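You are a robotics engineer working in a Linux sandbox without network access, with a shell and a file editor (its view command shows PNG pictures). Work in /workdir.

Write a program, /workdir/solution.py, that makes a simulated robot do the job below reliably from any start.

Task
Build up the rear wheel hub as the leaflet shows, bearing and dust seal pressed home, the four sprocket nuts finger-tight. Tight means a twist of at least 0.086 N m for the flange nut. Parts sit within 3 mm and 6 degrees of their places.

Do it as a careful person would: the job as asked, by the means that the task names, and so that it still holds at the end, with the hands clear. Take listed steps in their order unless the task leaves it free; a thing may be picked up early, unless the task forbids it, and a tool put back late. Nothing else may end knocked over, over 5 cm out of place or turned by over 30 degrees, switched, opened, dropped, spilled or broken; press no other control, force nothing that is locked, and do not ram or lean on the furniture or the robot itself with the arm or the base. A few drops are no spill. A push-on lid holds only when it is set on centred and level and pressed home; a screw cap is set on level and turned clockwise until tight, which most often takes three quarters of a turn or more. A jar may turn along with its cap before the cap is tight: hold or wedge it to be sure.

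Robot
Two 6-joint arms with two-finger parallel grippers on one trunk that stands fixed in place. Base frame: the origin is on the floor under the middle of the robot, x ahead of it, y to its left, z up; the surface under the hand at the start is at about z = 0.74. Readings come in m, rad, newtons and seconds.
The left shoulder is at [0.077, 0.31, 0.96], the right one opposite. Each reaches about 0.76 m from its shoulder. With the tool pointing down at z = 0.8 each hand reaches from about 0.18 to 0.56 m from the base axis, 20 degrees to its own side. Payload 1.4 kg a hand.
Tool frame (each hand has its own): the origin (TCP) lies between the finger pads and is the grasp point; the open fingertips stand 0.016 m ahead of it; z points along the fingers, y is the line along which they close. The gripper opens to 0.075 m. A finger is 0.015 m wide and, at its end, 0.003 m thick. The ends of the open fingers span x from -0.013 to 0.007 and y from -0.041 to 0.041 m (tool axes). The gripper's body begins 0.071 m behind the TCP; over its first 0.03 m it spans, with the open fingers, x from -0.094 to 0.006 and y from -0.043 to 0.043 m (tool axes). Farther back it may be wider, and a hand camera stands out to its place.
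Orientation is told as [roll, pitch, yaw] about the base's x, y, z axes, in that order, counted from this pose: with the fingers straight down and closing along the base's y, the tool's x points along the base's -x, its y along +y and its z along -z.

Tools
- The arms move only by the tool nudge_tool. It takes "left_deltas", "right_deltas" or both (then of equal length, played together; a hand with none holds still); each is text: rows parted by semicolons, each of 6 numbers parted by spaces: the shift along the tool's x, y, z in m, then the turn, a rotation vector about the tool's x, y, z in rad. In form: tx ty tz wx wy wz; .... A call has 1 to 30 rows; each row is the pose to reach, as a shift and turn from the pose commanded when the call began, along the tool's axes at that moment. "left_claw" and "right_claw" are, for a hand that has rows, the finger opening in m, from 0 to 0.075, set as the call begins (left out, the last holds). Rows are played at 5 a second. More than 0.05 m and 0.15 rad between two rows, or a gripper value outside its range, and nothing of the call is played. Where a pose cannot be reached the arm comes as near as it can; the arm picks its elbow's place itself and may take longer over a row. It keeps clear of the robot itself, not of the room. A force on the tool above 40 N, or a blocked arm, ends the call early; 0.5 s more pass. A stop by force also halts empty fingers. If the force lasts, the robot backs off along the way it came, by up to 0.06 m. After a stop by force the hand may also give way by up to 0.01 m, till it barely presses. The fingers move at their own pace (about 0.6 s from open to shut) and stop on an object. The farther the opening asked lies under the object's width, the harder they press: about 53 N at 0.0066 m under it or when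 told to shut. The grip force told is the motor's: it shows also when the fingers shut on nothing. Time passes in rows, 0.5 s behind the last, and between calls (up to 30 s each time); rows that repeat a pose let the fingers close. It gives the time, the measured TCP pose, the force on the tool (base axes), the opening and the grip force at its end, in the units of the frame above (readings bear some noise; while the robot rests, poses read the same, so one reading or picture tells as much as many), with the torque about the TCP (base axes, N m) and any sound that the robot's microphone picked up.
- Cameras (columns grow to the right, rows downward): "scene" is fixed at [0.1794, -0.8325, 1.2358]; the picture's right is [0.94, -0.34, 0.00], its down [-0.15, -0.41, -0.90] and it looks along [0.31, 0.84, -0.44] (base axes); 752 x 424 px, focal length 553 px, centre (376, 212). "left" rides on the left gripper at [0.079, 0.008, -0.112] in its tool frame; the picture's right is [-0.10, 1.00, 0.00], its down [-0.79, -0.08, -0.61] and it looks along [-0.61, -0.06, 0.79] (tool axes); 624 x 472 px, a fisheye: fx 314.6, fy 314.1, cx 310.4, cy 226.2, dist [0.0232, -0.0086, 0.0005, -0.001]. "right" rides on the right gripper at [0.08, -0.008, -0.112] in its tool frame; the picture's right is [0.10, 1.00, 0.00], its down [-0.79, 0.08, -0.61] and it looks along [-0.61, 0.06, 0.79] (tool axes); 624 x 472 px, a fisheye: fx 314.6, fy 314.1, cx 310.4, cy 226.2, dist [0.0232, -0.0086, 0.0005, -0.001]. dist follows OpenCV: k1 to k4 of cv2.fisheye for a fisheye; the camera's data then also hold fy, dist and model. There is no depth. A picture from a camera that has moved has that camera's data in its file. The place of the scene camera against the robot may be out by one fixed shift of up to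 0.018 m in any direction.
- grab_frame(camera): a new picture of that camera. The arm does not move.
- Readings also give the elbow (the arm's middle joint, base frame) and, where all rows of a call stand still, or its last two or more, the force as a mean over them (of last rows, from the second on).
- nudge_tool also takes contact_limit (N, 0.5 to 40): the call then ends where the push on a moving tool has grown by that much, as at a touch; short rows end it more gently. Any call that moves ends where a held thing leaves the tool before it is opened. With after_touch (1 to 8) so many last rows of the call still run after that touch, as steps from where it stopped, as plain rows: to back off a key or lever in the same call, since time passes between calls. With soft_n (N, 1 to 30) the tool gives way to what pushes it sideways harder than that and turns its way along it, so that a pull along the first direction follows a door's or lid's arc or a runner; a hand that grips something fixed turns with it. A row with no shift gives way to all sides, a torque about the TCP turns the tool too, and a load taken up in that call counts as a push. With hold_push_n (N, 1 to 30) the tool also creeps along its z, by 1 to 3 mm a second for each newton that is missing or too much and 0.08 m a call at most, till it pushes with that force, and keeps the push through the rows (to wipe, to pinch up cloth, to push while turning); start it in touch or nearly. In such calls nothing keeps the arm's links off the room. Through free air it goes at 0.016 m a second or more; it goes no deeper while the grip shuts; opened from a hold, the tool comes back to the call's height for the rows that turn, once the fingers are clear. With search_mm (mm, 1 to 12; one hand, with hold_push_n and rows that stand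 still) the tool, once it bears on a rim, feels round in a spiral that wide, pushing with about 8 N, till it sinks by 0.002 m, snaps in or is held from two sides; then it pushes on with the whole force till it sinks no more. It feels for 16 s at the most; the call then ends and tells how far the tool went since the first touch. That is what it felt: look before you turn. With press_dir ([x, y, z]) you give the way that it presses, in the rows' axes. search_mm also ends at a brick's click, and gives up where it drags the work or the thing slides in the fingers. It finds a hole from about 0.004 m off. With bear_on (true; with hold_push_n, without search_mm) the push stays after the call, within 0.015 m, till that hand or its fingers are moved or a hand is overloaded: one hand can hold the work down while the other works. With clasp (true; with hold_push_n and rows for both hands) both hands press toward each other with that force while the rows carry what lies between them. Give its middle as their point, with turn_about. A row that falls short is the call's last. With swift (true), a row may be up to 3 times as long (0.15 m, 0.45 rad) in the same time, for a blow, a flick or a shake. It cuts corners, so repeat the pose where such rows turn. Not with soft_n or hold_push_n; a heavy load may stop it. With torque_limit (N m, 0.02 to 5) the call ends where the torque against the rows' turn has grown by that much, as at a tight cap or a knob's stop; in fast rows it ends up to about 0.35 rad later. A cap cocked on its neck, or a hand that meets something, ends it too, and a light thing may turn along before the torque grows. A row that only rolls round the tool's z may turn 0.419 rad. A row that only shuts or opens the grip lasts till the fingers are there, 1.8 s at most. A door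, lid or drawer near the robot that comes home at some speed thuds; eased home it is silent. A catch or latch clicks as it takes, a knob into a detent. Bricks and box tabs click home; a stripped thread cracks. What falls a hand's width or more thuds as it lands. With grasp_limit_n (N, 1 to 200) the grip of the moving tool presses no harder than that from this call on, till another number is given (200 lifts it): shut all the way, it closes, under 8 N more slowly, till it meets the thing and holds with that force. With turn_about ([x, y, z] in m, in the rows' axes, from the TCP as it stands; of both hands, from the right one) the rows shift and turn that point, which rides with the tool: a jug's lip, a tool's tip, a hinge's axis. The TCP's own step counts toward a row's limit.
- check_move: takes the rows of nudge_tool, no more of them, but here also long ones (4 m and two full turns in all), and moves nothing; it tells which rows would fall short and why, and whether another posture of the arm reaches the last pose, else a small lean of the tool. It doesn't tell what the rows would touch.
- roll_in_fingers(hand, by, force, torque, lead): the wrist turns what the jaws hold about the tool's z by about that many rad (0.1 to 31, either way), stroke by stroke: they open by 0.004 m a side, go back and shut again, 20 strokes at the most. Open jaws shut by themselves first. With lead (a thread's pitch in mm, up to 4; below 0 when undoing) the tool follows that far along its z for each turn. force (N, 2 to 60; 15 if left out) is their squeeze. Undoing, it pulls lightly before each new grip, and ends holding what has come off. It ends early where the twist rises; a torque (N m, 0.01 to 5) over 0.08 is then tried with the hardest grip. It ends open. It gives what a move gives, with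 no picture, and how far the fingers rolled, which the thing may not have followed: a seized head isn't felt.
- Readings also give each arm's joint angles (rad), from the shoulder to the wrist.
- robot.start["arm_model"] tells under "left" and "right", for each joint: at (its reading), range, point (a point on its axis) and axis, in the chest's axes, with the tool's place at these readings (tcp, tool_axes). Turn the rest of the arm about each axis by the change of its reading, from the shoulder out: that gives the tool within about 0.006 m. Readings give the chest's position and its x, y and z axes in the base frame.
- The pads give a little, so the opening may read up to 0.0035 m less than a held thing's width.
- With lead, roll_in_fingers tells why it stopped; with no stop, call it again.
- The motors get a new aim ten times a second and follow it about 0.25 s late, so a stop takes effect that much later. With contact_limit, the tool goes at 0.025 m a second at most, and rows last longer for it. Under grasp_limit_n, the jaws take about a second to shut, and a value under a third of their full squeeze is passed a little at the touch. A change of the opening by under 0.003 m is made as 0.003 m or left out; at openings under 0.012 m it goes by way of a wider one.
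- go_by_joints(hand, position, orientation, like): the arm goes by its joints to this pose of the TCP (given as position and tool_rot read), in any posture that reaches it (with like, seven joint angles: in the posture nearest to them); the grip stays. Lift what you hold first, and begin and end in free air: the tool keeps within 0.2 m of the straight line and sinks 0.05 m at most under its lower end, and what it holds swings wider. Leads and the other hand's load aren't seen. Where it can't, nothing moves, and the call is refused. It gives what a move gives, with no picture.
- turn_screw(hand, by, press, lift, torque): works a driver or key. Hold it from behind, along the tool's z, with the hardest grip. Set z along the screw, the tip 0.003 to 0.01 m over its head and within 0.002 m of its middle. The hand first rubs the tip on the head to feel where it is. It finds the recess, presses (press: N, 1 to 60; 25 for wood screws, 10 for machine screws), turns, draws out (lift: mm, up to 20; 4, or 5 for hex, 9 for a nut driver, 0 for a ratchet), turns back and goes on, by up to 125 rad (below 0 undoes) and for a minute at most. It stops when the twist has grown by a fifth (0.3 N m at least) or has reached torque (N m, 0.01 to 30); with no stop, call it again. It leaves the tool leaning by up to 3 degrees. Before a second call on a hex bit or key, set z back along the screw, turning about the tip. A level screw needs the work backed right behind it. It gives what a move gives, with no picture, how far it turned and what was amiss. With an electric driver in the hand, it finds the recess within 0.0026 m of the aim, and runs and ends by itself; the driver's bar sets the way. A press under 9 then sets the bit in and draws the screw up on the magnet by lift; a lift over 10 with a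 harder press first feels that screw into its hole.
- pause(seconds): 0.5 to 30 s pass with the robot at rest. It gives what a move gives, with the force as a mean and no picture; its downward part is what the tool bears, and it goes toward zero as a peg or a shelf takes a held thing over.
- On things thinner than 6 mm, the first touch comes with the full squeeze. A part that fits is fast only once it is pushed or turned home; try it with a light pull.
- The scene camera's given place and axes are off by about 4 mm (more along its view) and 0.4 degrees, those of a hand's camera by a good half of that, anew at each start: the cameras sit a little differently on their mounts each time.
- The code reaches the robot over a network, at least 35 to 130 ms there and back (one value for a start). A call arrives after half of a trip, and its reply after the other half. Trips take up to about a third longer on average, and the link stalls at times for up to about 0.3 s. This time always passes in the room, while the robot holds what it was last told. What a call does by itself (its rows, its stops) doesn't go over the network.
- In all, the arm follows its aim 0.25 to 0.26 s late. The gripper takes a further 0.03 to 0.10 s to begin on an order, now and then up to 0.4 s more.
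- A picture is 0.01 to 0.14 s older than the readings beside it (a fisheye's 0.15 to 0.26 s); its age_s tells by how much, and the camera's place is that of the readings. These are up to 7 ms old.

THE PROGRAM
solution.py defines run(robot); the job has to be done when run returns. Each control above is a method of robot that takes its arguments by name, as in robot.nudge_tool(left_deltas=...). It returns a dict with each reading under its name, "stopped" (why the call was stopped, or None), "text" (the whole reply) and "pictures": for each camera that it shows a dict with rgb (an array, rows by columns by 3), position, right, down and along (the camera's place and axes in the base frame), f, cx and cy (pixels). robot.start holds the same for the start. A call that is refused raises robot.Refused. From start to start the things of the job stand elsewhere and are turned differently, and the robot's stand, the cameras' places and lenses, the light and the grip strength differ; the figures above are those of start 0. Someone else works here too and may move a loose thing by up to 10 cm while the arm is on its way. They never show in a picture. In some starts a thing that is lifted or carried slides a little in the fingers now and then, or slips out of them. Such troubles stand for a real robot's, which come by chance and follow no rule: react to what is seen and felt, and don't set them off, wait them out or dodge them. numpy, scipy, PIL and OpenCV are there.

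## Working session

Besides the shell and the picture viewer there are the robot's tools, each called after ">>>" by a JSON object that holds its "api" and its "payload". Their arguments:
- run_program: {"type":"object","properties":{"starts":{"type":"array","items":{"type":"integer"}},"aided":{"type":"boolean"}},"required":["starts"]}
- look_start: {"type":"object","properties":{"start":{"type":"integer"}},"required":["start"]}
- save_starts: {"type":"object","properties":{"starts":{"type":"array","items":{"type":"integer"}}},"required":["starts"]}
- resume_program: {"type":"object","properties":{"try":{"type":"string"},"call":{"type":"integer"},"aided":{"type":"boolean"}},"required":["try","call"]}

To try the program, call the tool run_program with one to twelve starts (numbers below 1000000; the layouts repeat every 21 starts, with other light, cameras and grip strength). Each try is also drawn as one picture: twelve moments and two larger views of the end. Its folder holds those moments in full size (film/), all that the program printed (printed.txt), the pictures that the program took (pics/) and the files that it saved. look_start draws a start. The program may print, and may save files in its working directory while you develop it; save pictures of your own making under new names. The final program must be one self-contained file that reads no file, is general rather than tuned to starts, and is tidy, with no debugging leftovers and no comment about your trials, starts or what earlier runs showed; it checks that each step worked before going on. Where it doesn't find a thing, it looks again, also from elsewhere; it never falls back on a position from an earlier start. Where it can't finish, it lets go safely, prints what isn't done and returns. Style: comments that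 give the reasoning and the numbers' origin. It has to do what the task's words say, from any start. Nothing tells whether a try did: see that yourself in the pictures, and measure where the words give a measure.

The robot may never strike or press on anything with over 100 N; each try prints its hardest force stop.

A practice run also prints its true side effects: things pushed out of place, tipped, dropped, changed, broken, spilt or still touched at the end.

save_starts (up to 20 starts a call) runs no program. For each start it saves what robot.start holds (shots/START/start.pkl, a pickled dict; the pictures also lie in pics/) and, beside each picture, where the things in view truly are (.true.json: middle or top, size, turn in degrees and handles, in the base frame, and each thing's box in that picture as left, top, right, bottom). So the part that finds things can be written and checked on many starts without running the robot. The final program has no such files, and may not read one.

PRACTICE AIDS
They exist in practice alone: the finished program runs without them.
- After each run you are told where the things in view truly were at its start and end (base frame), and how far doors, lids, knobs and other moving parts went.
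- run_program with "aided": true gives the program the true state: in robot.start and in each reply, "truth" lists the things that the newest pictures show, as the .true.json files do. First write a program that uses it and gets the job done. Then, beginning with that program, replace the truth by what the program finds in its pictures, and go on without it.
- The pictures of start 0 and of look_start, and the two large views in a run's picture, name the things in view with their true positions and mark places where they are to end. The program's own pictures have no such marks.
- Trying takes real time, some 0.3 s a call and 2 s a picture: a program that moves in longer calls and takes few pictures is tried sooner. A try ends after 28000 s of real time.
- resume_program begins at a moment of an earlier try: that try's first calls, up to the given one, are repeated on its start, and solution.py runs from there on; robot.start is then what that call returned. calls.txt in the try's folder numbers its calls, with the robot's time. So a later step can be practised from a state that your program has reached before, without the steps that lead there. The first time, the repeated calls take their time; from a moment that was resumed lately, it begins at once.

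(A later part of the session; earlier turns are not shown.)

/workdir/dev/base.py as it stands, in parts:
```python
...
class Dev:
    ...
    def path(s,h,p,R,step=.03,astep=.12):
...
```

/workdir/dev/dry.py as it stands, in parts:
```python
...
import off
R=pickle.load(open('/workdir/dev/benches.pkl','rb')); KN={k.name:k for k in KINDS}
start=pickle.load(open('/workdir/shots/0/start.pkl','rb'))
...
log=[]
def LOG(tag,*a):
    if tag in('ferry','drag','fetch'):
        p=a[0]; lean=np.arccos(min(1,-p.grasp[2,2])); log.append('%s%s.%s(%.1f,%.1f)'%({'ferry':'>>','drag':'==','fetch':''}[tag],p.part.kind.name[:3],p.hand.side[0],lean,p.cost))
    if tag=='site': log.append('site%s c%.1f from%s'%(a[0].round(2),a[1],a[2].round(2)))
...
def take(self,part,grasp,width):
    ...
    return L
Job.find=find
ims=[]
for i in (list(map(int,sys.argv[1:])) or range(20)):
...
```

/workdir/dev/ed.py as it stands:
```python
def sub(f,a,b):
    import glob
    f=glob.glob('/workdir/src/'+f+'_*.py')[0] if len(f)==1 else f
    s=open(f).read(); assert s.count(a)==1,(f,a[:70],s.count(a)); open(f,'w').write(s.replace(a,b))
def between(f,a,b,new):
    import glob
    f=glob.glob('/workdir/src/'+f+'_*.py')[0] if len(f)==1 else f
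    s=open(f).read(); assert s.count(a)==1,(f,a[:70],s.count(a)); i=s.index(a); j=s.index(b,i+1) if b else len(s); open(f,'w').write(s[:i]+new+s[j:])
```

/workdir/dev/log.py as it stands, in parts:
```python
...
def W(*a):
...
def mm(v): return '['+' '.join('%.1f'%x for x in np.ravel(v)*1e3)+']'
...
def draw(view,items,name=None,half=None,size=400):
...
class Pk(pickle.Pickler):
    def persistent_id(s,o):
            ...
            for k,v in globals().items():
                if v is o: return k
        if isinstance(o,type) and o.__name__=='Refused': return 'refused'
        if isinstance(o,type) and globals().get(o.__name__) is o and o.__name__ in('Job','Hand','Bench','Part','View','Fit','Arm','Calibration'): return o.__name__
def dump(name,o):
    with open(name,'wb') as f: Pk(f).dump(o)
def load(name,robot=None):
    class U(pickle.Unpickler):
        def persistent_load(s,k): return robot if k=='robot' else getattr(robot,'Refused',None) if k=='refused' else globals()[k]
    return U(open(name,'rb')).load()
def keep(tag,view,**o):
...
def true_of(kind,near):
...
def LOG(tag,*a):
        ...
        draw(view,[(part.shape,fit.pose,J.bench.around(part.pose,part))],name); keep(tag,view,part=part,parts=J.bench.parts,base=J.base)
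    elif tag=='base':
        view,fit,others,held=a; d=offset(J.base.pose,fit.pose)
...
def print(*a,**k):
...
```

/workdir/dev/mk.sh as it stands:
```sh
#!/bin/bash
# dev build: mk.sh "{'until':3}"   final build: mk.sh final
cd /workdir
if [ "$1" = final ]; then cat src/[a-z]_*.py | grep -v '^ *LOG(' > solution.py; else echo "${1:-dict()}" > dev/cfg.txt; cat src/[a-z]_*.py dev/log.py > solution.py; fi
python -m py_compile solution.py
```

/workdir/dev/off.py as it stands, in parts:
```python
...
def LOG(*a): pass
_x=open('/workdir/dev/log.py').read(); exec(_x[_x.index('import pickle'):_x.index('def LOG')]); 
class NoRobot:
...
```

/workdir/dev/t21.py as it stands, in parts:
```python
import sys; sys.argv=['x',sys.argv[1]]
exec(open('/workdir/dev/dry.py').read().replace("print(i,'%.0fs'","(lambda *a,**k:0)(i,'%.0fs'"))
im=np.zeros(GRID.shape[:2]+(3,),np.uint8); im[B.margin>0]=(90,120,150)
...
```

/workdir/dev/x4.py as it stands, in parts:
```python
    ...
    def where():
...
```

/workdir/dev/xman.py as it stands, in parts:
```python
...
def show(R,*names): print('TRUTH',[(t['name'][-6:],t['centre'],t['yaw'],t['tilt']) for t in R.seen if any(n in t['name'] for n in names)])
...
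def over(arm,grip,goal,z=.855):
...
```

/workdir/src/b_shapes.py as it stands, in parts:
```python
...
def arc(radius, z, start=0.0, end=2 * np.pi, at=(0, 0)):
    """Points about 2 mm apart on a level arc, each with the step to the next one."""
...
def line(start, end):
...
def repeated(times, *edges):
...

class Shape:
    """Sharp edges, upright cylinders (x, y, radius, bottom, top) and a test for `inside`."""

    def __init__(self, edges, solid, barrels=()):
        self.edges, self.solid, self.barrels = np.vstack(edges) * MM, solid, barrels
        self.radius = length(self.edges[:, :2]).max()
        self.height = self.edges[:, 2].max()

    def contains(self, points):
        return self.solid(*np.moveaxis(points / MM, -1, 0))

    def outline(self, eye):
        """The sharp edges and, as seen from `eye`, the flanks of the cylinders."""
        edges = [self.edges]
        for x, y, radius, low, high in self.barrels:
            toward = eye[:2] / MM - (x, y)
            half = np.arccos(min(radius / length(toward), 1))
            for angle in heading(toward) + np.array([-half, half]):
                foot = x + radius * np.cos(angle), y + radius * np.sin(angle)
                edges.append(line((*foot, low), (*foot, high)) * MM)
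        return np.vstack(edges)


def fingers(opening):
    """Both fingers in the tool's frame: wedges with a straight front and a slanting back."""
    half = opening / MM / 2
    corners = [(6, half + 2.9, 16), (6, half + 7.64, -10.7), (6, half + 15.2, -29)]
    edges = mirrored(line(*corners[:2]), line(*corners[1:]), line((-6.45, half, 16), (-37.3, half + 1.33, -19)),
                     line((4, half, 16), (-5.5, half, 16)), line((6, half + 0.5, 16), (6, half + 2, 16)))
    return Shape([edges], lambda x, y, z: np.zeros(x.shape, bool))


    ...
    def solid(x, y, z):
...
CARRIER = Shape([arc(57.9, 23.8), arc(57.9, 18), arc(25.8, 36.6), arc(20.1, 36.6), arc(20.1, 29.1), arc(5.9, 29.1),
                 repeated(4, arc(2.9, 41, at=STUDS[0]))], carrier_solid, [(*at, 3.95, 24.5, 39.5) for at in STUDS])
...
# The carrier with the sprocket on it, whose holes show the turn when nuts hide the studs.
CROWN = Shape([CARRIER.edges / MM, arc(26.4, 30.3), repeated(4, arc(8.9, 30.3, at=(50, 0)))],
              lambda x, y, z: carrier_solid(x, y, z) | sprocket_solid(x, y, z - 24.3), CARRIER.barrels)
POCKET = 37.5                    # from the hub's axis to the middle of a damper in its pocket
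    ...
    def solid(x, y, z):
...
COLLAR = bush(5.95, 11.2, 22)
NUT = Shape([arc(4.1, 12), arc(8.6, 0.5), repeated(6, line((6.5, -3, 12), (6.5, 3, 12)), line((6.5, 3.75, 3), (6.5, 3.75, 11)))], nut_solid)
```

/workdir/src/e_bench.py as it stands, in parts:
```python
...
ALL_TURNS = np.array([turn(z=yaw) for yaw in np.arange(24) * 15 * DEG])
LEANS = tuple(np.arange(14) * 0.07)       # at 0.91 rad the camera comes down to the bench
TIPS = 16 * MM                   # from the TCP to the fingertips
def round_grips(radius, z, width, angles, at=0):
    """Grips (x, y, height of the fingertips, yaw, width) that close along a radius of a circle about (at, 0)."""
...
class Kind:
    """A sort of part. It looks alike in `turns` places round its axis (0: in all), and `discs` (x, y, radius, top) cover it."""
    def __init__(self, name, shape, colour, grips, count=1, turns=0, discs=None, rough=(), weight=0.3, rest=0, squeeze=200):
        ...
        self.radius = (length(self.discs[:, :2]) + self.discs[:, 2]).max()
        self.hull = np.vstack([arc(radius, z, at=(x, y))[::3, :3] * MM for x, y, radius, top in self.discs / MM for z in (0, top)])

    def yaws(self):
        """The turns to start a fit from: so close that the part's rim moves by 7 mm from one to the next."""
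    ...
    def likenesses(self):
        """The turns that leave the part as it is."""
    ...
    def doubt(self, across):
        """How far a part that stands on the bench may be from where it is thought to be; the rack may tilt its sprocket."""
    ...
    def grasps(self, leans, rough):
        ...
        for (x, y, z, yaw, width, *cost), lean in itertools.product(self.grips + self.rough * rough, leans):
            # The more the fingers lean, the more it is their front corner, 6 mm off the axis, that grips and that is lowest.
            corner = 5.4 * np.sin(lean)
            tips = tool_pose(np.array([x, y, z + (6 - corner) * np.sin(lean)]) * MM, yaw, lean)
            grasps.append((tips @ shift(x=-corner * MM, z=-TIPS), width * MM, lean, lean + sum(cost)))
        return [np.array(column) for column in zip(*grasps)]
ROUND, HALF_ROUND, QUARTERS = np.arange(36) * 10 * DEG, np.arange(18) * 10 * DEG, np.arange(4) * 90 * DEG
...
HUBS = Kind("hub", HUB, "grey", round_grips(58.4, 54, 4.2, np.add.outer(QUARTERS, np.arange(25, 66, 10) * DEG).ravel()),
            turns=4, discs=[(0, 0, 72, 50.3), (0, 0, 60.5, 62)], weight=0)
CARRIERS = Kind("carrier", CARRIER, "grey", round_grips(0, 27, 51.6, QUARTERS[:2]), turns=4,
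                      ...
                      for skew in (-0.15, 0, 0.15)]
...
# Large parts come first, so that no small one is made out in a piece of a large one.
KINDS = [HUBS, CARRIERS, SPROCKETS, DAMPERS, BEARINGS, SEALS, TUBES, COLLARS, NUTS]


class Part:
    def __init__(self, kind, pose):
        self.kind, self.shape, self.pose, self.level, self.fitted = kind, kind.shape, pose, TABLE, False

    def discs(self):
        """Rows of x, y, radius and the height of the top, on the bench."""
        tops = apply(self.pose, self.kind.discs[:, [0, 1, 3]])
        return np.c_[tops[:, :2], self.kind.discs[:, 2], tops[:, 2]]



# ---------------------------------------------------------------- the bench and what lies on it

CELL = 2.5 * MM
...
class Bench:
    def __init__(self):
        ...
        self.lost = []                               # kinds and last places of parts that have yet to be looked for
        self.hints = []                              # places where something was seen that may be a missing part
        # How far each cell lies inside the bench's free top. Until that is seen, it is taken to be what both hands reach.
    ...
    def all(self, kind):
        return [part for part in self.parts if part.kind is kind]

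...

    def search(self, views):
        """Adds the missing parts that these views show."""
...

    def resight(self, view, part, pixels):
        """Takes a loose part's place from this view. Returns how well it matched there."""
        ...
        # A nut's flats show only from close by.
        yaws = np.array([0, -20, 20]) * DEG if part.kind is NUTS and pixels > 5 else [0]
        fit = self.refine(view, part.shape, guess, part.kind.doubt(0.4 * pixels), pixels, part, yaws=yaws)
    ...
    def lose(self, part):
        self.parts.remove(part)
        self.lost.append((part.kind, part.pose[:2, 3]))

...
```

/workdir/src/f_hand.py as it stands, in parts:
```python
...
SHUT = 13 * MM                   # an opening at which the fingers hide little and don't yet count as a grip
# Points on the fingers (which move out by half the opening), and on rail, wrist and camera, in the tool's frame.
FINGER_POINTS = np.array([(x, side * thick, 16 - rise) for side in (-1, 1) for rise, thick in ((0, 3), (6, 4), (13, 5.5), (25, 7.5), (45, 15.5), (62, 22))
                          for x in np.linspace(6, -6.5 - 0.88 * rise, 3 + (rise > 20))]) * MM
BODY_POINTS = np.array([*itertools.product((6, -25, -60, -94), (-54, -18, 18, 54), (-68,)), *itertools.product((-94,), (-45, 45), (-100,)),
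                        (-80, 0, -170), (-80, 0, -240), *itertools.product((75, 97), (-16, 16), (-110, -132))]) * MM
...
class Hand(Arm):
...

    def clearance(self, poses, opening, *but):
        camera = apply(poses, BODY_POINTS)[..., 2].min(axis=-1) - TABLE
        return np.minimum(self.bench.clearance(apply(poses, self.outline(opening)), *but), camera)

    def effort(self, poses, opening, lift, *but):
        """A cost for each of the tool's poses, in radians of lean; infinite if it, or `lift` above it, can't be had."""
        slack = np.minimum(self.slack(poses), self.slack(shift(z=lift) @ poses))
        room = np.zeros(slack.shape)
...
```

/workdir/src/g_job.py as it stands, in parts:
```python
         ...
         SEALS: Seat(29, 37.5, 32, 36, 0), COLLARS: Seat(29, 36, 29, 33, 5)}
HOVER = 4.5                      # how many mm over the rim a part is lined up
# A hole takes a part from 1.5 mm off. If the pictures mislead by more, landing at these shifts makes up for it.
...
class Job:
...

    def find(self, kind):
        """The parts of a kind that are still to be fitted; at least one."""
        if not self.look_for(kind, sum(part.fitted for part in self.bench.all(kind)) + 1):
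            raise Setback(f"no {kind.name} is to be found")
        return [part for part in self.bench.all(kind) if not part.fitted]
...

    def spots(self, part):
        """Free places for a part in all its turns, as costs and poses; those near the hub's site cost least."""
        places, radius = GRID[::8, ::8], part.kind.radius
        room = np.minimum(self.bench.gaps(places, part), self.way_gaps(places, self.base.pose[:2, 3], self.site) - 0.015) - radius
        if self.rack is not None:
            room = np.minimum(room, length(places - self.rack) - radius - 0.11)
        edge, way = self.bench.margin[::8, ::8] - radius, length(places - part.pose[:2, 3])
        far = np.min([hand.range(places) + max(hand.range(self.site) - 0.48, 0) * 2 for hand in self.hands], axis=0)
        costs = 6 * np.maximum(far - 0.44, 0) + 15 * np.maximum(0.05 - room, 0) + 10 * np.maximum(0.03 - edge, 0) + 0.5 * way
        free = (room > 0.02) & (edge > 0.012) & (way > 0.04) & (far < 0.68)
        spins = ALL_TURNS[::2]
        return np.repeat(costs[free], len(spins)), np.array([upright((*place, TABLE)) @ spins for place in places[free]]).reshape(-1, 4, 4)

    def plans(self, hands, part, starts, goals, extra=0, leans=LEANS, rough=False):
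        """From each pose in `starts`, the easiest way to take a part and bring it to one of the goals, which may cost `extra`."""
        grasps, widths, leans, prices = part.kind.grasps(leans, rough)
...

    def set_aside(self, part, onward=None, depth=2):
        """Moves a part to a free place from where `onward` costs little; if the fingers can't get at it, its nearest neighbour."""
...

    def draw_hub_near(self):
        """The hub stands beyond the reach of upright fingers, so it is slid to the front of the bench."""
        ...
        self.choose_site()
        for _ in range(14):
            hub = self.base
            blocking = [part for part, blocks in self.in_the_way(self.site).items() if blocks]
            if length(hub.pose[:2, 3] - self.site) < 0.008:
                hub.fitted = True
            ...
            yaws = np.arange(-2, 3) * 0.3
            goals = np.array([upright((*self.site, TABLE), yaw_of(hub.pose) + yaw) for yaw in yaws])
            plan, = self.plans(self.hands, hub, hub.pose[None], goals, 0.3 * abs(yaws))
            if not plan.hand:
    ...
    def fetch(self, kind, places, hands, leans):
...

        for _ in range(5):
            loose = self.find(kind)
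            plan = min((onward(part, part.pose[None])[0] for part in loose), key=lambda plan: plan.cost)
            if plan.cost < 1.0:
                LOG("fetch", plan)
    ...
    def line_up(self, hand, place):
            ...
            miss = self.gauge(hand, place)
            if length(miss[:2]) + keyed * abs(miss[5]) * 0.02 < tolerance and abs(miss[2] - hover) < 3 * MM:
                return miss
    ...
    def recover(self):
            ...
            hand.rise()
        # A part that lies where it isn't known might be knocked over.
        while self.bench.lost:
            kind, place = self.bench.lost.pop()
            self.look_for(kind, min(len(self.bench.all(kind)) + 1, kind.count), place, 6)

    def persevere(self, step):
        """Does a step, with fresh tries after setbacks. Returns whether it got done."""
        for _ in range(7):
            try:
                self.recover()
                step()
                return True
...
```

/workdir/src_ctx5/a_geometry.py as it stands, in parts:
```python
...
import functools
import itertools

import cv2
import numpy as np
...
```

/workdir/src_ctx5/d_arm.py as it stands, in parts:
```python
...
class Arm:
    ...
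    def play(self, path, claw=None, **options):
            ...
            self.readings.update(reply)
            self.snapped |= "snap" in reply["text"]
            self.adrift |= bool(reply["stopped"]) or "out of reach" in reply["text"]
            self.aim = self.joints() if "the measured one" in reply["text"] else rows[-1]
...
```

View /workdir/runs/035_start10/film.png

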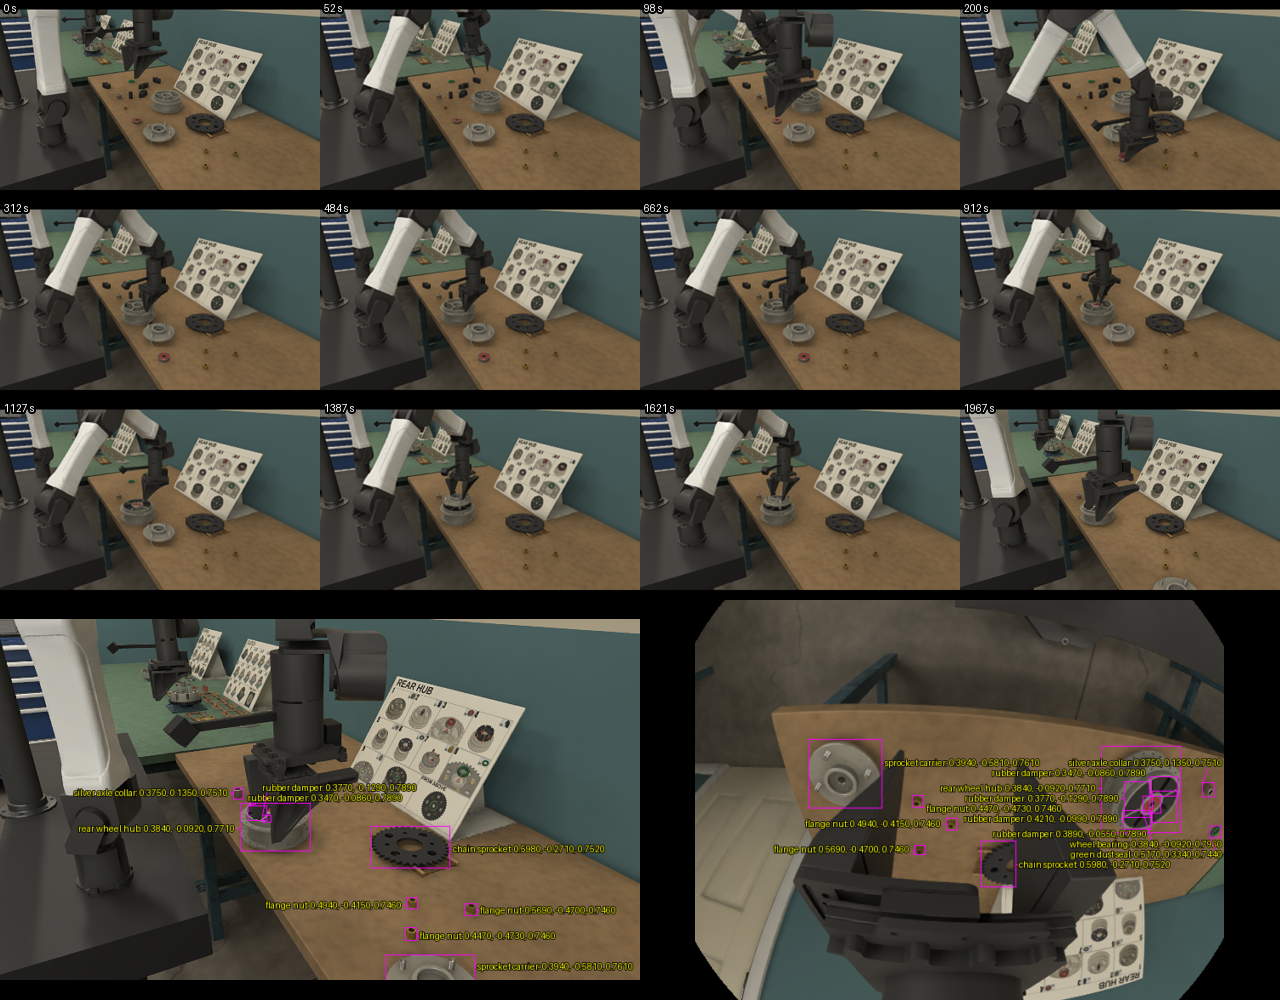

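```bash
cd /workdir/runs; grep -h "heard" 035_start*/log.txt 033_start*/log.txt | sed 's/.*said: //' | sort | uniq -c; for s in 6 8 9 15; do awk '/CHECKPOINT 11/{p=1} p' 035_start$s/log.txt | grep -E "press|heard|tips|height" | cut -c1-70 | tr '\n' ';' | sed 's/#[0-9]* t[0-9]* //g'; echo; done; grep -A14 -m1 "drag" 035_start15/log.txt | cut -c1-110
```

```text
     14 heard: snap
      2 heard: snap, pop
height seal 2.2 tilt 2.6 m 0.57 TRUE-est [0.1 0.4 -0.2] h8;press 4 False [0.8 0.8 1.9 0.1 -0.2 -0.1];press 10 False [0.8 0.6 1.5 0.2 -0.1 -0.1];press 16 False [0.6 0.9 0.8 0.3 -0.1 -0.1];press 22 False [0.8 0.7 0.3 0.4 0.0 -0.3];  said: heard: snap;press 28 True [0.3 0.8 -1.0 0.4 0.2 -0.2];tips 0.6862;height seal 1.5 tilt 0.7 m 0.54 TRUE-est [0.5 0.2 -0.5] h8;height collar 1.3 tilt 0.9 m 0.75 TRUE-est [0.4 1.2 -0.3] h;
height seal 1.8 tilt 2.8 m 0.52 TRUE-est [0.3 0.2 0.2] h8;press 4 False [1.6 0.8 1.6 -0.5 -0.4 -0.3];press 10 False [1.2 0.9 0.4 -0.4 -0.2 -0.3];press 16 False [0.9 1.5 -0.9 -0.4 -0.1 -0.4];  said: heard: snap;press 22 True [0.7 1.4 -2.9 -0.4 -0.1 -0.4];tips 1.084;height seal 1.5 tilt 0.9 m 0.62 TRUE-est [0.5 0.4 -0.5] h8;height collar 0.8 tilt 0.9 m 0.61 TRUE-est [-0.3 -0.4 0.2] ;
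height seal 3.8 tilt 1.1 m 0.54 TRUE-est [0.5 0.3 -1.8] h8;press 4 False [-0.9 0.8 -0.7 0.1 -0.2 -0.0];press 10 False [-0.8 1.1 -1.0 0.1 -0.2 -0.0];  said: heard: snap;press 16 True [-0.7 0.6 -2.3 0.3 0.1 -0.0];tips -1.25;height seal 1.2 tilt 1.0 m 0.58 TRUE-est [0.7 0.2 -0.2] h8;height collar 0.0 tilt 0.8 m 0.65 TRUE-est [0.5 -0.3 1.0] h;
height seal 2.0 tilt 1.4 m 0.54 TRUE-est [0.4 1.0 0.0] h8;press 4 False [1.4 -0.2 1.2 0.0 -0.3 0.1];press 10 False [1.5 0.3 0.4 0.2 -0.3 -0.1];press 16 False [1.5 0.8 -1.2 0.3 -0.1 -0.1];  said: heard: snap, pop;press 22 True [1.5 0.9 -2.5 0.2 -0.0 -0.2];tips 0.5393;height seal 1.3 tilt 1.0 m 0.61 TRUE-est [0.6 0.4 -0.3] h8;height collar 0.8 tilt 1.6 m 0.75 TRUE-est [0.8 0.6 0.2] h2;
#57 t111 drag hub right lean 0.00 cost 0.04 [471.8 -35.8] -> [370.0 -30.0]
#65 t150 miss [-0.8 -0.3 -2.2 -0.2 0.1 0.2]
#67 t152 miss [-1.4 -1.1 -3.2 -0.2 0.2 0.1]
#69 t154 miss [0.6 0.1 1.1 0.1 -0.1 -0.0]
#71 t157 grip w5.0 m 0.36 off [0.8 3.4 0.7 2.2 -0.7 -0.1]
#77 t168 drag hub right lean 0.00 cost 0.00 [377.0 -24.7] -> [370.0 -30.0]
#81 t173 sight collar m 0.78 moved [-2.4 -0.7 -0.4 0.0 0.0 0.0] z -0.4
#85 t178 miss [-0.1 -1.1 -0.9 -0.1 -0.1 -0.1]
#87 t180 grip w4.8 m 0.72 off [0.8 2.2 -0.0 0.5 0.2 2.9]
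#93 t188 drag hub right lean 0.00 cost 0.00 [375.9 -24.3] -> [370.0 -30.0]
#101 t198 miss [-1.1 -0.3 -1.7 -0.2 0.2 -0.1]
#103 t200 grip w4.8 m 0.73 off [0.4 1.9 -1.5 0.6 0.3 2.3]
#109 t208 drag hub right lean 0.00 cost 0.00 [376.3 -23.5] -> [370.0 -30.0]
#117 t218 miss [0.1 0.3 1.0 0.2 0.0 -0.0]
#119 t221 grip w4.8 m 0.73 off [2.1 0.8 1.2 0.3 -0.1 -1.7]
```

```bash
cd /workdir/runs; grep -E ">>|drag" 035_start10/log.txt | grep -v Done | cut -c1-100 | head -24; ls 035_start10/d | awk -F_ '$1>0 && $1<2000' | grep -E "grip|height" | tr '\n' ' '
```

```text
#63 t147 >> Setback: the bearing isn't where it was
#79 t170 >> Setback: the bearing slipped out of the fingers
#103 t204 drag hub right lean 0.00 cost 0.13 [547.1 -56.4] -> [380.0 -95.0]
#121 t232 drag hub right lean 0.00 cost 0.03 [386.2 -89.6] -> [380.0 -95.0]
#137 t254 drag hub right lean 0.00 cost 0.03 [387.0 -90.8] -> [380.0 -95.0]
#155 t277 drag hub right lean 0.00 cost 0.03 [387.2 -91.2] -> [380.0 -95.0]
#171 t297 drag hub right lean 0.00 cost 0.04 [387.5 -91.9] -> [380.0 -95.0]
#187 t318 drag hub right lean 0.00 cost 0.04 [389.1 -92.0] -> [380.0 -95.0]
#203 t340 drag hub right lean 0.00 cost 0.04 [387.7 -88.3] -> [380.0 -95.0]
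#219 t362 drag hub right lean 0.00 cost 0.04 [387.8 -89.7] -> [380.0 -95.0]
#235 t382 drag hub right lean 0.00 cost 0.04 [387.4 -90.3] -> [380.0 -95.0]
#251 t402 drag hub right lean 0.00 cost 0.04 [389.4 -90.7] -> [380.0 -95.0]
#269 t426 drag hub right lean 0.00 cost 0.04 [386.6 -89.7] -> [380.0 -95.0]
#285 t447 drag hub right lean 0.00 cost 0.04 [387.3 -87.1] -> [380.0 -95.0]
#301 t468 drag hub right lean 0.00 cost 0.04 [387.3 -88.0] -> [380.0 -95.0]
#317 t490 >> Setback: the hub doesn't get to its place
#318 t491 drag hub right lean 0.00 cost 0.04 [388.5 -88.1] -> [380.0 -95.0]
#334 t512 drag hub right lean 0.00 cost 0.04 [386.7 -86.6] -> [380.0 -95.0]
#350 t534 drag hub right lean 0.00 cost 0.04 [386.6 -88.0] -> [380.0 -95.0]
#370 t561 drag hub right lean 0.00 cost 0.04 [386.3 -87.1] -> [380.0 -95.0]
#388 t584 drag hub right lean 0.00 cost 0.04 [386.2 -87.6] -> [380.0 -95.0]
#404 t606 drag hub right lean 0.00 cost 0.04 [386.5 -86.4] -> [380.0 -95.0]
#420 t628 drag hub right lean 0.00 cost 0.04 [386.0 -87.2] -> [380.0 -95.0]
#436 t650 drag hub right lean 0.00 cost 0.04 [388.6 -84.4] -> [380.0 -95.0]
0078_grip.jpg 0094_grip.jpg 0115_grip.jpg 0131_grip.jpg 0149_grip.jpg 0165_grip.jpg 0181_grip.jpg 0197_grip.jpg 0213_grip.jpg 0229_grip.jpg 0245_grip.jpg 0263_grip.jpg 0279_grip.jpg 0295_grip.jpg 0311_grip.jpg 0328_grip.jpg 0344_grip.jpg 0364_grip.jpg 0382_grip.jpg 0398_grip.jpg 0414_grip.jpg 0430_grip.jpg 0446_grip.jpg 0462_grip.jpg 0478_grip.jpg 0494_grip.jpg 0510_grip.jpg 0526_grip.jpg 0546_grip.jpg 0570_height.jpg 0583_height.jpg 0598_grip.jpg 0621_height.jpg 0636_height.jpg 0650_grip.jpg 0690_grip.jpg 0747_grip.jpg 0794_grip.jpg 0815_grip.jpg 0832_grip.jpg 0854_grip.jpg 0939_grip.jpg 1026_grip.jpg 1101_grip.jpg 1186_grip.jpg 1202_grip.jpg 1285_grip.jpg 
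```

```bash
cd /workdir/runs; python - <<'EOF'
import numpy as np,glob
np.set_printoptions(precision=1,suppress=True,linewidth=200)
A=np.loadtxt('035_start7/arrive.txt')
for r in A[(A[:,0]>636)&(A[:,0]<675)]: print(int(r[0]),int(r[3]),(r[4:7]*1e3),'err',-r[7:10]*1e3,'trim',r[13:16]*1e3)
R=[]
for f in glob.glob('035_start*/arrive.txt'):
    A=np.loadtxt(f)
    for a,b in zip(A[:-1],A[1:]):
        if b[1]==a[1] and np.linalg.norm(a[4:7]-b[4:7])<.005:
            rng=np.hypot(b[4]-.06,b[5]-(.3 if b[1] else -.3)); R.append(np.r_[rng,b[2],(b[7:10]+b[13:16]-a[7:10]-a[13:16])*1e3,b[7:10]*1e3])
R=np.array(R)
for lo,hi in((0,.4),(.4,.44),(.44,.47),(.47,.8)):
    S=R[(R[:,0]>lo)&(R[:,0]<=hi)&(R[:,1]<1)]; print(lo,hi,len(S),'raw sd',S[:,2:5].std(0)/1.414,'err rms',np.sqrt((S[:,5:8]**2).mean(0)))
EOF
```

```text
637 2 [379.  -34.6 853.8] err [ 0.3  0.1 -0.6] trim [-0.7  1.2 -0.7]
639 3 [378.4 -34.3 853.8] err [ 0.   1.5 -2.6] trim [-0.8  1.2 -0.5]
641 4 [378.7 -34.  854.1] err [ 1.  -0.1  3.8] trim [-0.8  0.8  0.2]
643 5 [379.  -34.4 854. ] err [ 1.6 -0.7  2.1] trim [-1.1  0.8 -0.9]
645 6 [378.6 -34.7 853.4] err [-0.1  0.3 -2.9] trim [-1.5  1.  -1.4]
647 7 [378.6 -34.  853.8] err [-0.4  0.5 -0.9] trim [-1.5  0.9 -0.6]
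652 8 [379.  -33.6 853.2] err [-1.4  1.6 -2.2] trim [-1.4  0.8 -0.4]
654 9 [378.8 -33.9 853.8] err [-0.6  1.1 -0.2] trim [-1.   0.3  0.3]
656 10 [379.2 -34.  853.8] err [ 1.  -1.1  3.2] trim [-0.8  0.   0.3]
658 11 [378.9 -34.2 853.6] err [-1.1  0.6 -4.3] trim [-1.1  0.3 -0.6]
660 12 [379.1 -34.  853.9] err [ 0.7 -0.6  2.4] trim [-0.8  0.1  0.6]
662 13 [379.1 -34.  853.6] err [ 0.3 -0.1 -0.6] trim [-1.   0.3 -0.1]
667 14 [377.6 -35.6 852.9] err [ 0.2  1.4 -2.4] trim [-1.1  0.3  0.1]
669 15 [378.3 -35.2 853.7] err [ 1.6 -1.   1. ] trim [-1.1 -0.1  0.8]
671 16 [377.9 -36.1 853.8] err [ 0.   0.2 -0.9] trim [-1.6  0.2  0.5]
0 0.4 20 raw sd [0.6 0.4 0.7] err rms [1.1 0.6 1. ]
0.4 0.44 40 raw sd [0.4 0.5 1. ] err rms [0.5 0.6 1.3]
0.44 0.47 74 raw sd [0.7 0.6 1.8] err rms [0.8 0.8 1.9]
0.47 0.8 62 raw sd [0.6 0.5 1.2] err rms [0.8 0.7 1.4]
```

```bash
cd /workdir/runs; grep -E ">>" 035_start10/log.txt | grep -v Done | cut -c1-100 | tail -n +4 | head -3; awk '/damper slipped/{p=1} /CHECKPOINT 8/{p=0} p' 035_start10/log.txt | grep -E "find|sight|grip|fetch|tips" | cut -c1-110 | head -20; cd ..; python mont.py v/m.png 4 0.7 runs/035_start10/d/{0690,0747,0794,0815,0832}_grip.jpg $(ls runs/035_start10/d/08[0-9]*_gauge.jpg | sed -n '1p;6p;12p')
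```

```text
#817 t1200 >> Setback: the damper slipped out of the fingers
#1003 t1457 >> Setback: the carrier doesn't go in
#1078 t1560 >> Setback: the carrier doesn't go in
#821 t1205 find damper [0.446 0.252] ['damper']
#823 t1208 find damper [0.383 0.225] []
#832 t1221 grip w30.7 m 0.32 off [1.8 -0.9 1.4 -0.1 0.2 1.4]
#841 t1238 fetch damper left lean 0.28 cost 0.39 [400.8 260.6] -> [381.3 -126.0]
#848 t1250 sight damper m 0.67 moved [2.5 2.4 1.6 0.0 0.0 2.0] z 1.6
#848 t1250 sight collar m 0.58 moved [0.5 2.1 0.2 0.0 0.0 -0.3] z 0.2
#852 t1255 sight damper m 0.59 moved [-0.1 0.3 2.8 0.0 0.0 -0.1] z 2.8
#854 t1258 grip w30.2 m 0.55 off [1.7 0.7 1.4 1.0 0.5 -2.9]
#885 t1307 tips 2.902
#898 t1323 tips 3.512
#911 t1338 tips 3.048
#924 t1353 tips 1.108
```

View /workdir/v/m.png

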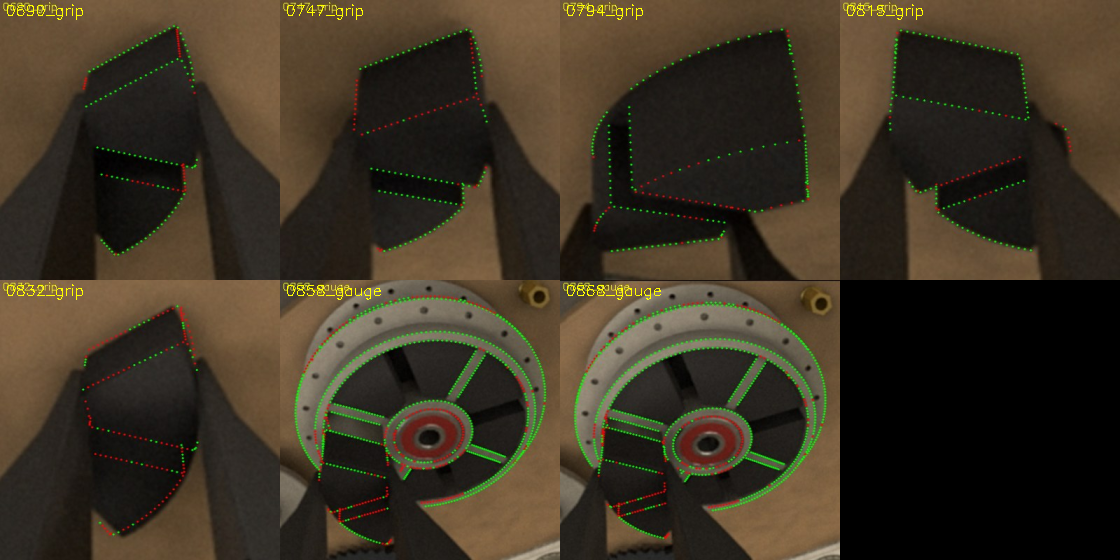

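```bash
cd /workdir
cat > /tmp/e2.py <<'EOF'
import sys; sys.path.insert(0,'/workdir/dev')
from ed import *
between('b','class Shape:','def fingers(','''class Shape:
    """Sharp edges, upright cylinders (x, y, radius, bottom, top) and a test for `inside`, all at the pose `lie`."""

    def __init__(self, edges, solid, barrels=(), lie=np.eye(4)):
        self.sharp, self.solid, self.barrels, self.lie = np.vstack(edges), solid, barrels, lie
        self.points = apply(lie, self.sharp[:, :3] * MM)
        self.radius, self.height = length(self.points[:, :2]).max(), self.points[:, 2].max()

    def set_on_bench(self, rotation):
        """The rotation, with the shift that centres the turned shape and has it touch the bench."""
        points = apply(rotation, self.points)
        low, high = points.min(axis=0), points.max(axis=0)
        return shift(*-(low + high)[:2] / 2, -low[2]) @ rotation

    def contains(self, points):
        return self.solid(*np.moveaxis(apply(inverse(self.lie), points) / MM, -1, 0))

    def outline(self, eye):
        """The sharp edges and, as seen from `eye`, the flanks of the cylinders."""
        edges = [self.sharp]
        for x, y, radius, low, high in self.barrels:
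            toward = apply(inverse(self.lie), eye)[:2] / MM - (x, y)
            half = np.arccos(min(radius / length(toward), 1))
            for angle in heading(toward) + np.array([-half, half]):
                foot = x + radius * np.cos(angle), y + radius * np.sin(angle)
                edges.append(line((*foot, low), (*foot, high)))
        edges = np.vstack(edges) * MM
        return np.c_[apply(self.lie, edges[:, :3]), edges[:, 3:] @ self.lie[:3, :3].T]


''')
sub('b','Shape([CARRIER.edges / MM,','Shape([CARRIER.sharp,')
sub('b','NUT = Shape([arc(4.1, 12), arc(8.6, 0.5), repeated(6, line((6.5, -3, 12), (6.5, 3, 12)), line((6.5, 3.75, 3), (6.5, 3.75, 11)))], nut_solid)',
'''NUT = Shape([arc(4.1, 12), arc(4.1, 0), arc(8.6, 0.5),
             repeated(6, line((6.5, -3, 12), (6.5, 3, 12)), line((6.5, 3.75, 3), (6.5, 3.75, 11)))], nut_solid)''')
sub('d','''            self.snapped |= "snap" in reply["text"]
''','''            # A push fit snaps as it takes and pops as it lets go.
            for sound in re.findall(r"\\b(snap|pop)\\b", reply["text"]):
                self.snapped = sound == "snap"
''')
sub('a','import itertools\n','import itertools\nimport re\n')

# kinds
sub('e','''        self.hull = np.vstack(''','''        self.sort, self.postures, self.flips = self, [self], []
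        self.hull = np.vstack(''')
sub('e','''    def yaws(self):''','''    def may_fall(self, angle, turns, discs, grips, flips):
        """Adds a way to lie, tipped by `angle` about y. Let go after any of the rotations `flips`, it lies nearer to upright."""
        shape = Shape([self.shape.sharp], self.shape.solid, self.shape.barrels, self.shape.set_on_bench(turn(y=angle * DEG)))
        fallen = Kind(self.name, shape, self.colour, grips, turns=turns, discs=discs, squeeze=min(self.squeeze, 20))
        fallen.sort, fallen.flips = self, [shape.set_on_bench(turn(*np.multiply(flip, DEG))) for flip in flips]
        self.postures.append(fallen)

    def yaws(self):''')
sub('e','''            # The more the fingers lean, the more it is their front corner, 6 mm off the axis, that grips and that is lowest.''',
'''            # The more the fingers lean, the more it is a corner, 6 mm off the axis, that grips and that is lowest.''')
sub('e','z + (6 - corner) * np.sin(lean)]','z + (6 - abs(corner)) * abs(np.sin(lean))]')
sub('e','lean, lean + sum(cost)))','lean, abs(lean) + sum(cost)))')
sub('e','''KINDS = [HUBS, CARRIERS, SPROCKETS, DAMPERS, BEARINGS, SEALS, TUBES, COLLARS, NUTS]
''','''KINDS = [HUBS, CARRIERS, SPROCKETS, DAMPERS, BEARINGS, SEALS, TUBES, COLLARS, NUTS]

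# How a part may lie that has slipped out of the fingers. Taken with the fingers leaning one way and let go with them
# leaning the other, it turns by up to 118 degrees; the rest it falls by itself, or it takes a second go.
FLIP_LEANS = tuple(np.arange(-10, 14) * 0.07)
TUBES.may_fall(90, 2, [(x, 0, 12.6, 19) for x in (-8.5, 8.5)], [(0, 0, 3, yaw, 18.9) for yaw in (0, np.pi)], [(0, -85, 0)])
COLLARS.may_fall(90, 2, [(0, 0, 15.5, 22.4)], [(x, 0, 5, yaw, 22.4) for x in (0, 3) for yaw in (0, np.pi)], [(0, -78, 0)])
NUTS.may_fall(100, 1, [(0, 0, 10, 17)], [(x, 0, 3, yaw, 17) for x in (0, 2) for yaw in (0, np.pi)], [(0, -80, 0)])
NUTS.may_fall(180, 6, [(0, 0, 8.6, 12)], [(0, 0, 5, yaw, 17) for yaw in (0, np.pi)], [(0, 85, 0)])
# Upside down, a damper is taken by one lobe and stood on the other. On its side it is tipped toward its bridge.
DAMPERS.may_fall(180, 1, [(0, 17.5, 21, 22), (0, -17.5, 21, 22)], round_grips(40, 13, 30.6, (np.pi - 0.5, np.pi + 0.5), POCKET),
                 [118 * np.array([side * np.cos(0.5), -np.sin(0.5), 0]) for side in (-1, 1)])
for SIDE in (-1, 1):
    DAMPERS.may_fall(SIDE * 90, 1, [(0, y, 16, 36) for y in (-25, 0, 25)],
                     [(0, y, 23, yaw, 22) for y in (-14, 14) for yaw in QUARTERS[1::2]], [(0, -SIDE * 52, 0)])
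''')
sub('e','return [part for part in self.parts if part.kind is kind]','return [part for part in self.parts if part.kind.sort is kind]')
between('e','    def search(self, views):','    def resight(','''    def identify(self, views, kinds, guess, *but):
        """The part, of one of these kinds, that explains most of what the best two views show near `guess`, and how well it matches."""
        found = []
        for view in self.best_views(views, kinds[0], guess, *but)[:2]:
            for kind in kinds:
                # A damper's patch tells which way it lies, though not which is its front.
                yaws = np.add.outer([0, np.pi], [-0.2, 0, 0.2]).ravel() if kind.sort is DAMPERS else kind.yaws()
                found.append(self.refine(view, kind.shape, guess, kind.doubt(8), 12, *but, yaws=yaws))
        if not found:
            return None, 0
        fits = np.reshape(found, (-1, len(kinds))).T
        evidence = [sum(fit.extent * (fit.match - DOUBTFUL) for fit in each) for each in fits]
        best = max(fits[np.argmax(evidence)], key=lambda fit: fit.match)
        LOG("identify", views, kinds, guess, fits, evidence)
        return Part(kinds[np.argmax(evidence)], best.pose), best.match

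    def search(self, views):
        """Adds the missing parts that these views show."""
        self.hints = []
        for kind in self.missing():
            for score, guess in itertools.islice(self.patches(views, kind), 6 if kind.radius > 0.03 else 20):
                part, match = self.identify(views, kind.postures if kind in self.dropped else [kind], guess)
                if match > SURE and self.gaps(part.pose[:2, 3]) > 0.5 * kind.discs[0, 2]:
                    self.parts.append(part)
                elif lookup(self.margin, guess[:2, 3]) > 0.015:
                    self.hints.append((score, kind, guess[:2, 3]))
                if kind not in self.missing():
                    break

''')
sub('e','''        self.lost.append((part.kind, part.pose[:2, 3]))''','''        self.lost.append((part.kind.sort, part.pose[:2, 3]))
        self.dropped.add(part.kind.sort)''')
sub('e','''        self.hints = []                              #''','''        self.dropped = set()                         # the kinds of which one may have fallen over
        self.hints = []                              #''')
sub('e','if part.kind is NUTS and pixels > 5','if part.kind.sort is NUTS and pixels > 5')

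# hand
sub('f','(-54, -18, 18, 54), (-68,))','(-46, -15, 15, 46), (-68,))')
between('f','    def clearance(self, poses','    def effort(','''    def clearance(self, poses, opening, *but):
        points = apply(poses, self.outline(opening))
        tips, body = (z.min(axis=-1) - TABLE for z in np.split(points[..., 2], np.cumsum([len(FINGER_POINTS), len(BODY_POINTS)]), -1)[:2])
        # The fingertips may come right down to the bench.
        return np.minimum(self.bench.clearance(points, *but), np.where(tips > -MM, body, tips))

''')
open('/workdir/src/f_hand.py','a').write('''
    def tip_out(self, goal):
        """Lets go of the held part just over the bench, to fall as it will, and draws the fingers back along themselves."""
        self.carry_over(goal)
        pose = goal @ inverse(self.grip)
        self.arrive(shift(z=8 * MM) @ pose)
        self.arrive(pose)
        self.bench.lose(self.let_go(goal))
        self.creep(self.within_reach(shift(z=5 * MM) @ self.pose() @ shift(z=-0.04)), pace=5 * MM)
        self.rise()

    def rake(self, part):
        """Draws a part from beyond any grip. Rolled on its side, the hand can lean further, and lay its shut fingers on the part's top."""
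        ahead = heading(part.pose[:3, 3] - SHOULDERS[self.side])
        points = apply(inverse(upright(part.pose[:3, 3], ahead)) @ part.pose, part.shape.points)
        # Reaching over the far edge, the slanting fingers hook the part; short of it they have only friction.
        edge = points[abs(points[:, 1]) < 7 * MM, 0].max() + 4 * MM
        choices = list(itertools.product(np.arange(edge, -3 * MM, -2 * MM), np.arange(0.8, 1.2, 0.03), (-1, 1)))
        poses = np.array([upright((0, 0, 0), ahead) @ tool_pose((out, 0, part.shape.height), 0, lean) @ turn(z=side * np.pi / 2)
                          @ shift(y=side * 3 * MM, z=-TIPS) for out, lean, side in choices])
        back = upright((0, 0, 0), ahead) @ shift(-RAKE) @ upright((0, 0, 0), -ahead)
        costs = sum(self.effort(way @ shift(*part.pose[:3, 3]) @ poses, 0.0, 0.02, part) for way in (np.eye(4), back))
        costs -= 150 * np.array(choices)[:, 0]
        track = np.linspace(part.pose[:2, 3], (back @ part.pose)[:2, 3], 8)
        if np.isinf(costs.min()) or self.bench.gaps(track, part).min() < part.kind.radius:
            return False

        def above(lift):
            return shift(*part.pose[:3, 3] + lift * UP) @ poses[costs.argmin()]

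        self.travel(self.within_reach(above(0.03)), 0, rest=0)
        for lift in (0.02, 8 * MM, 5 * MM):
            self.arrive(self.within_reach(above(lift)))
            LOG("miss", offset(self.pose(), above(lift)))
            self.sight(part, 15)
        self.creep(shift(z=-8 * MM) @ self.pose())
        self.bear(3)
        start = self.pose()
        self.creep(*[shift(*back[:3, 3] * share) @ start for share in np.linspace(0, 1, 7)[1:]])
        part.pose = back @ part.pose
        self.bench.lose(part)
        self.rise()
        self.move([self.aim] * 2, SHUT)
        return True
''')
sub('f','''# Points on the fingers (which''','''RAKE = 0.06                      # how far a part is drawn that no grip reaches
# Points on the fingers (which''')

# job
sub('g','''    def find(self, kind):''','''    def look_for_lost(self):
        """A part that lies where it isn't known might be knocked over, so it is looked for at once."""
        while self.bench.lost:
            kind, place = self.bench.lost.pop()
            self.look_for(kind, min(len(self.bench.all(kind)) + 1, kind.count), place, 6)

    def find(self, kind):''')
sub('g','''        # A part that lies where it isn't known might be knocked over.
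        while self.bench.lost:
            kind, place = self.bench.lost.pop()
            self.look_for(kind, min(len(self.bench.all(kind)) + 1, kind.count), place, 6)
''','''        self.look_for_lost()
''')
sub('g','''        """The parts of a kind that are still to be fitted; at least one."""
''','''        """The parts of a kind that are still to be fitted; at least one."""
        self.look_for_lost()
''')
between('g','    def spots(self, part):','    def plans(','''    def spots(self, part):
        """Free places for a part in all its turns, as costs and poses; those near the hub's site cost least."""
        # A part that is tipped out needs room to fall.
        places, radius = GRID[::8, ::8], part.kind.radius + 0.02 * bool(part.kind.flips)
        room = np.minimum(self.bench.gaps(places, part), self.way_gaps(places, self.base.pose[:2, 3], self.site) - 0.015) - radius
        if self.rack is not None:
            room = np.minimum(room, length(places - self.rack) - radius - 0.11)
        edge, way = self.bench.margin[::8, ::8] - radius, length(places - part.pose[:2, 3])
        far = np.min([hand.range(places) + max(hand.range(self.site) - 0.48, 0) * 2 for hand in self.hands], axis=0)
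        costs = 6 * np.maximum(far - 0.44, 0) + 15 * np.maximum(0.05 - room, 0) + 10 * np.maximum(0.05 - edge, 0) + 0.5 * way
        free = (room > 0.02) & (edge > 0.012) & (way > 0.04) & (far < 0.68)
        spins = ALL_TURNS[::2]
        return np.repeat(costs[free], len(spins)), np.array([upright((*place, TABLE)) @ spins for place in places[free]]).reshape(-1, 4, 4)

''')
between('g','    def set_aside(','    def draw_hub_near','''    def best_move(self, part, goals, costs, leans):
        """The easiest plan that takes a part to one of many goals, trying the cheapest goals first."""
        starts = part.pose @ part.kind.likenesses() if part.kind.flips else part.pose[None]
        for best in np.array_split(costs.argsort(), len(costs) // 500 + 1) if len(costs) else []:
            plan, start = min(zip(self.plans(self.hands, part, starts, goals[best], costs[best], leans, rough=True), starts), key=lambda pair: pair[0].cost)
            if plan.hand:
                part.pose = start
                return plan
        return None

    def set_aside(self, part, onward=None, depth=2):
        """Moves a part to a free place from where `onward` costs little, and turns it over if it has fallen.

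        If the fingers can't get at it, it is raked nearer, or its nearest neighbour is moved.
        """
        costs, goals = self.spots(part)
        if part.kind.flips:
            flipped = np.concatenate([shift(z=2 * MM) @ goals @ flip for flip in part.kind.flips])
            plan = self.best_move(part, flipped, np.tile(costs, len(part.kind.flips)), FLIP_LEANS)
            if plan:
                LOG("flip", plan)
                self.use(plan.hand).take(part, plan.grasp, plan.width)
                return plan.hand.tip_out(plan.goal)
        elif onward and len(goals):
            costs += np.minimum([plan.cost for plan in onward(part, goals)], 2.5) * 1.5
        plan, hand = self.best_move(part, goals, costs, LEANS), self.nearest_hand(part.pose[:2, 3])
        if plan:
            LOG("ferry", plan)
            self.use(plan.hand).take(part, plan.grasp, plan.width)
            return plan.hand.set_down(plan.goal)
        if hand.range(part.pose[:2, 3]) > 0.62 and self.use(hand).rake(part):
            return None
        neighbours = [other for other in self.bench.parts if other is not part and other is not self.base and not other.fitted]
        if not depth or not neighbours:
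            raise Setback(f"no way to take the {part.kind.name}")
        return self.set_aside(min(neighbours, key=lambda other: length(other.pose[:2, 3] - part.pose[:2, 3]) - other.kind.radius), None, depth - 1)

''')
sub('g','''        for _ in range(14):
            hub = self.base
''','''        hub, tolerance = self.base, 8 * MM
        for _ in range(14):
            self.look_for_lost()
''')
sub('g','''self.site) < 0.008:''','''self.site) < tolerance:''')
sub('g','''            goals = np.array([upright((*self.site, TABLE), yaw_of(hub.pose) + yaw) for yaw in yaws])
''','''            # The soft arm trails by some 7 mm as it drags.
            way, tolerance = self.site - hub.pose[:2, 3], tolerance + 3 * MM
            goals = np.array([upright((*self.site + way / length(way) * 7 * MM, TABLE), yaw_of(hub.pose) + yaw) for yaw in yaws])
''')
sub('g','''        for _ in range(5):
            loose = self.find(kind)
            plan = min((onward(part, part.pose[None])[0] for part in loose), key=lambda plan: plan.cost)
            if plan.cost < 1.0:''','''        for _ in range(7):
            loose = self.find(kind)
            plan = min((onward(part, part.pose[None])[0] for part in loose if part.kind is kind), key=lambda plan: plan.cost, default=None)
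            if plan and plan.cost < 1.0:''')
sub('g','HOVER = 4.5 ','HOVER = 5.5 ')
sub('g','and abs(miss[2] - hover) < 3 * MM:','and abs(miss[2] - hover) < 4 * MM:')
L='/workdir/dev/log.py'
sub(L,"if tag in('ferry','drag','fetch'):","if tag in('ferry','drag','fetch','flip'):")
sub(L,"    elif tag=='base':","""    elif tag=='identify':
        views,kinds,guess,fits,ev=a
        if len(kinds)>1 and max(f.match for f in fits.ravel())>.5:
            p,t=true_of(kinds[0],guess[:3,3]); W(tag,kinds[0].name,mm(guess[:2,3]),'->',np.argmax(ev),np.round(ev),[[round(float(f.match),2) for f in e] for e in fits],'TRUE',t and (mm(p-guess[:3,3]),t.get('tilt')))
            best=fits[np.argmax(ev)]; v=J.bench.best_views(views,kinds[0],guess)[0]; draw(v,[(kinds[np.argmax(ev)].shape,best[0].pose)],name+'%d'%(guess[1,3]*1e3)); keep(tag+'%d'%(guess[1,3]*1e3),v,guess=guess,sort=kinds[0],parts=J.bench.parts)
    elif tag=='base':""")
sub(L,"""                if v is o: return k
""","""                if v is o: return k
            for K in KINDS:
                for i,P in enumerate(K.postures):
                    if o is P or o is P.shape: return 'KINDS[%d].postures[%d]'%(KINDS.index(K),i)+('' if o is P else '.shape')
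""")
sub(L,"if k=='refused' else globals()[k]","if k=='refused' else eval(k)")
sub('/workdir/dev/dry.py',"if tag in('ferry','drag','fetch'):","if tag in('ferry','drag','fetch','flip'):")
sub('/workdir/dev/dry.py',"'fetch':''}","'fetch':'','flip':'~~'}")
sub('/workdir/dev/dry.py',"Job.find=find","""Job.find=find
Job.look_for_lost=lambda s:None; Bench.lose=lambda s,p:log.append('raked')""")
EOF
python /tmp/e2.py && dev/mk.sh "dict()" && grep -n "\.edges" src/* dev/log.py | cut -c1-140; cd dev; python dry.py 3 13 | cut -c1-900
```

```text
3 7s rows 3573 site[ .46 -.18] c8.2 from[.65 .05] >>car.r(.0,.4) ==hub.l(.7,.8) >>tub.l(.0,.7) tub.r(.0,.0) bea.r(.4,.5) >>dam.l(.4,1.8) dam.r(.0,.2) >>dam.l(.5,2.0) dam.r(.0,.3) >>dam.l(.4,2.0) dam.r(.0,.2) >>dam.l(.8,2.6) dam.r(.0,.2) car.r(.0,.1) spr.r(.5,.8) nut.r(.0,.1) nut.r(.0,.2) nut.r(.0,.4) HIT-2 HIT-2 HIT-3 raked HIT-3 raked >>nut.l(.7,1.4) nut.r(.0,.1) >>sea.l(.0,1.0) sea.r(.0,.3) >>col.l(.9,1.5) col.r(.0,.0)
13 7s rows 3430 site[ .46 -.2 ] c9.4 from[.67 .03] >>nut.r(.1,.3) >>car.r(.0,.5) ==hub.l(.8,.9) tub.r(.0,.2) >>bea.l(.0,1.1) bea.r(.0,.1) >>dam.l(.0,1.9) dam.r(.4,.4) >>dam.l(.8,2.5) dam.r(.3,.3) >>dam.l(.0,2.0) dam.r(.4,.5) HIT-0 HIT-0 HIT-3 raked >>dam.l(.8,3.0) dam.r(.4,.5) car.r(.0,.1) >>spr.r(.8,1.9) HIT-1 HIT-1 HIT-1 spr.r(.0,.2) nut.r(.0,.1) nut.r(.0,.1) nut.r(.0,.1) nut.r(.0,.1) sea.r(.0,.4) >>col.l(.4,.8) col.r(.0,.0)
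```

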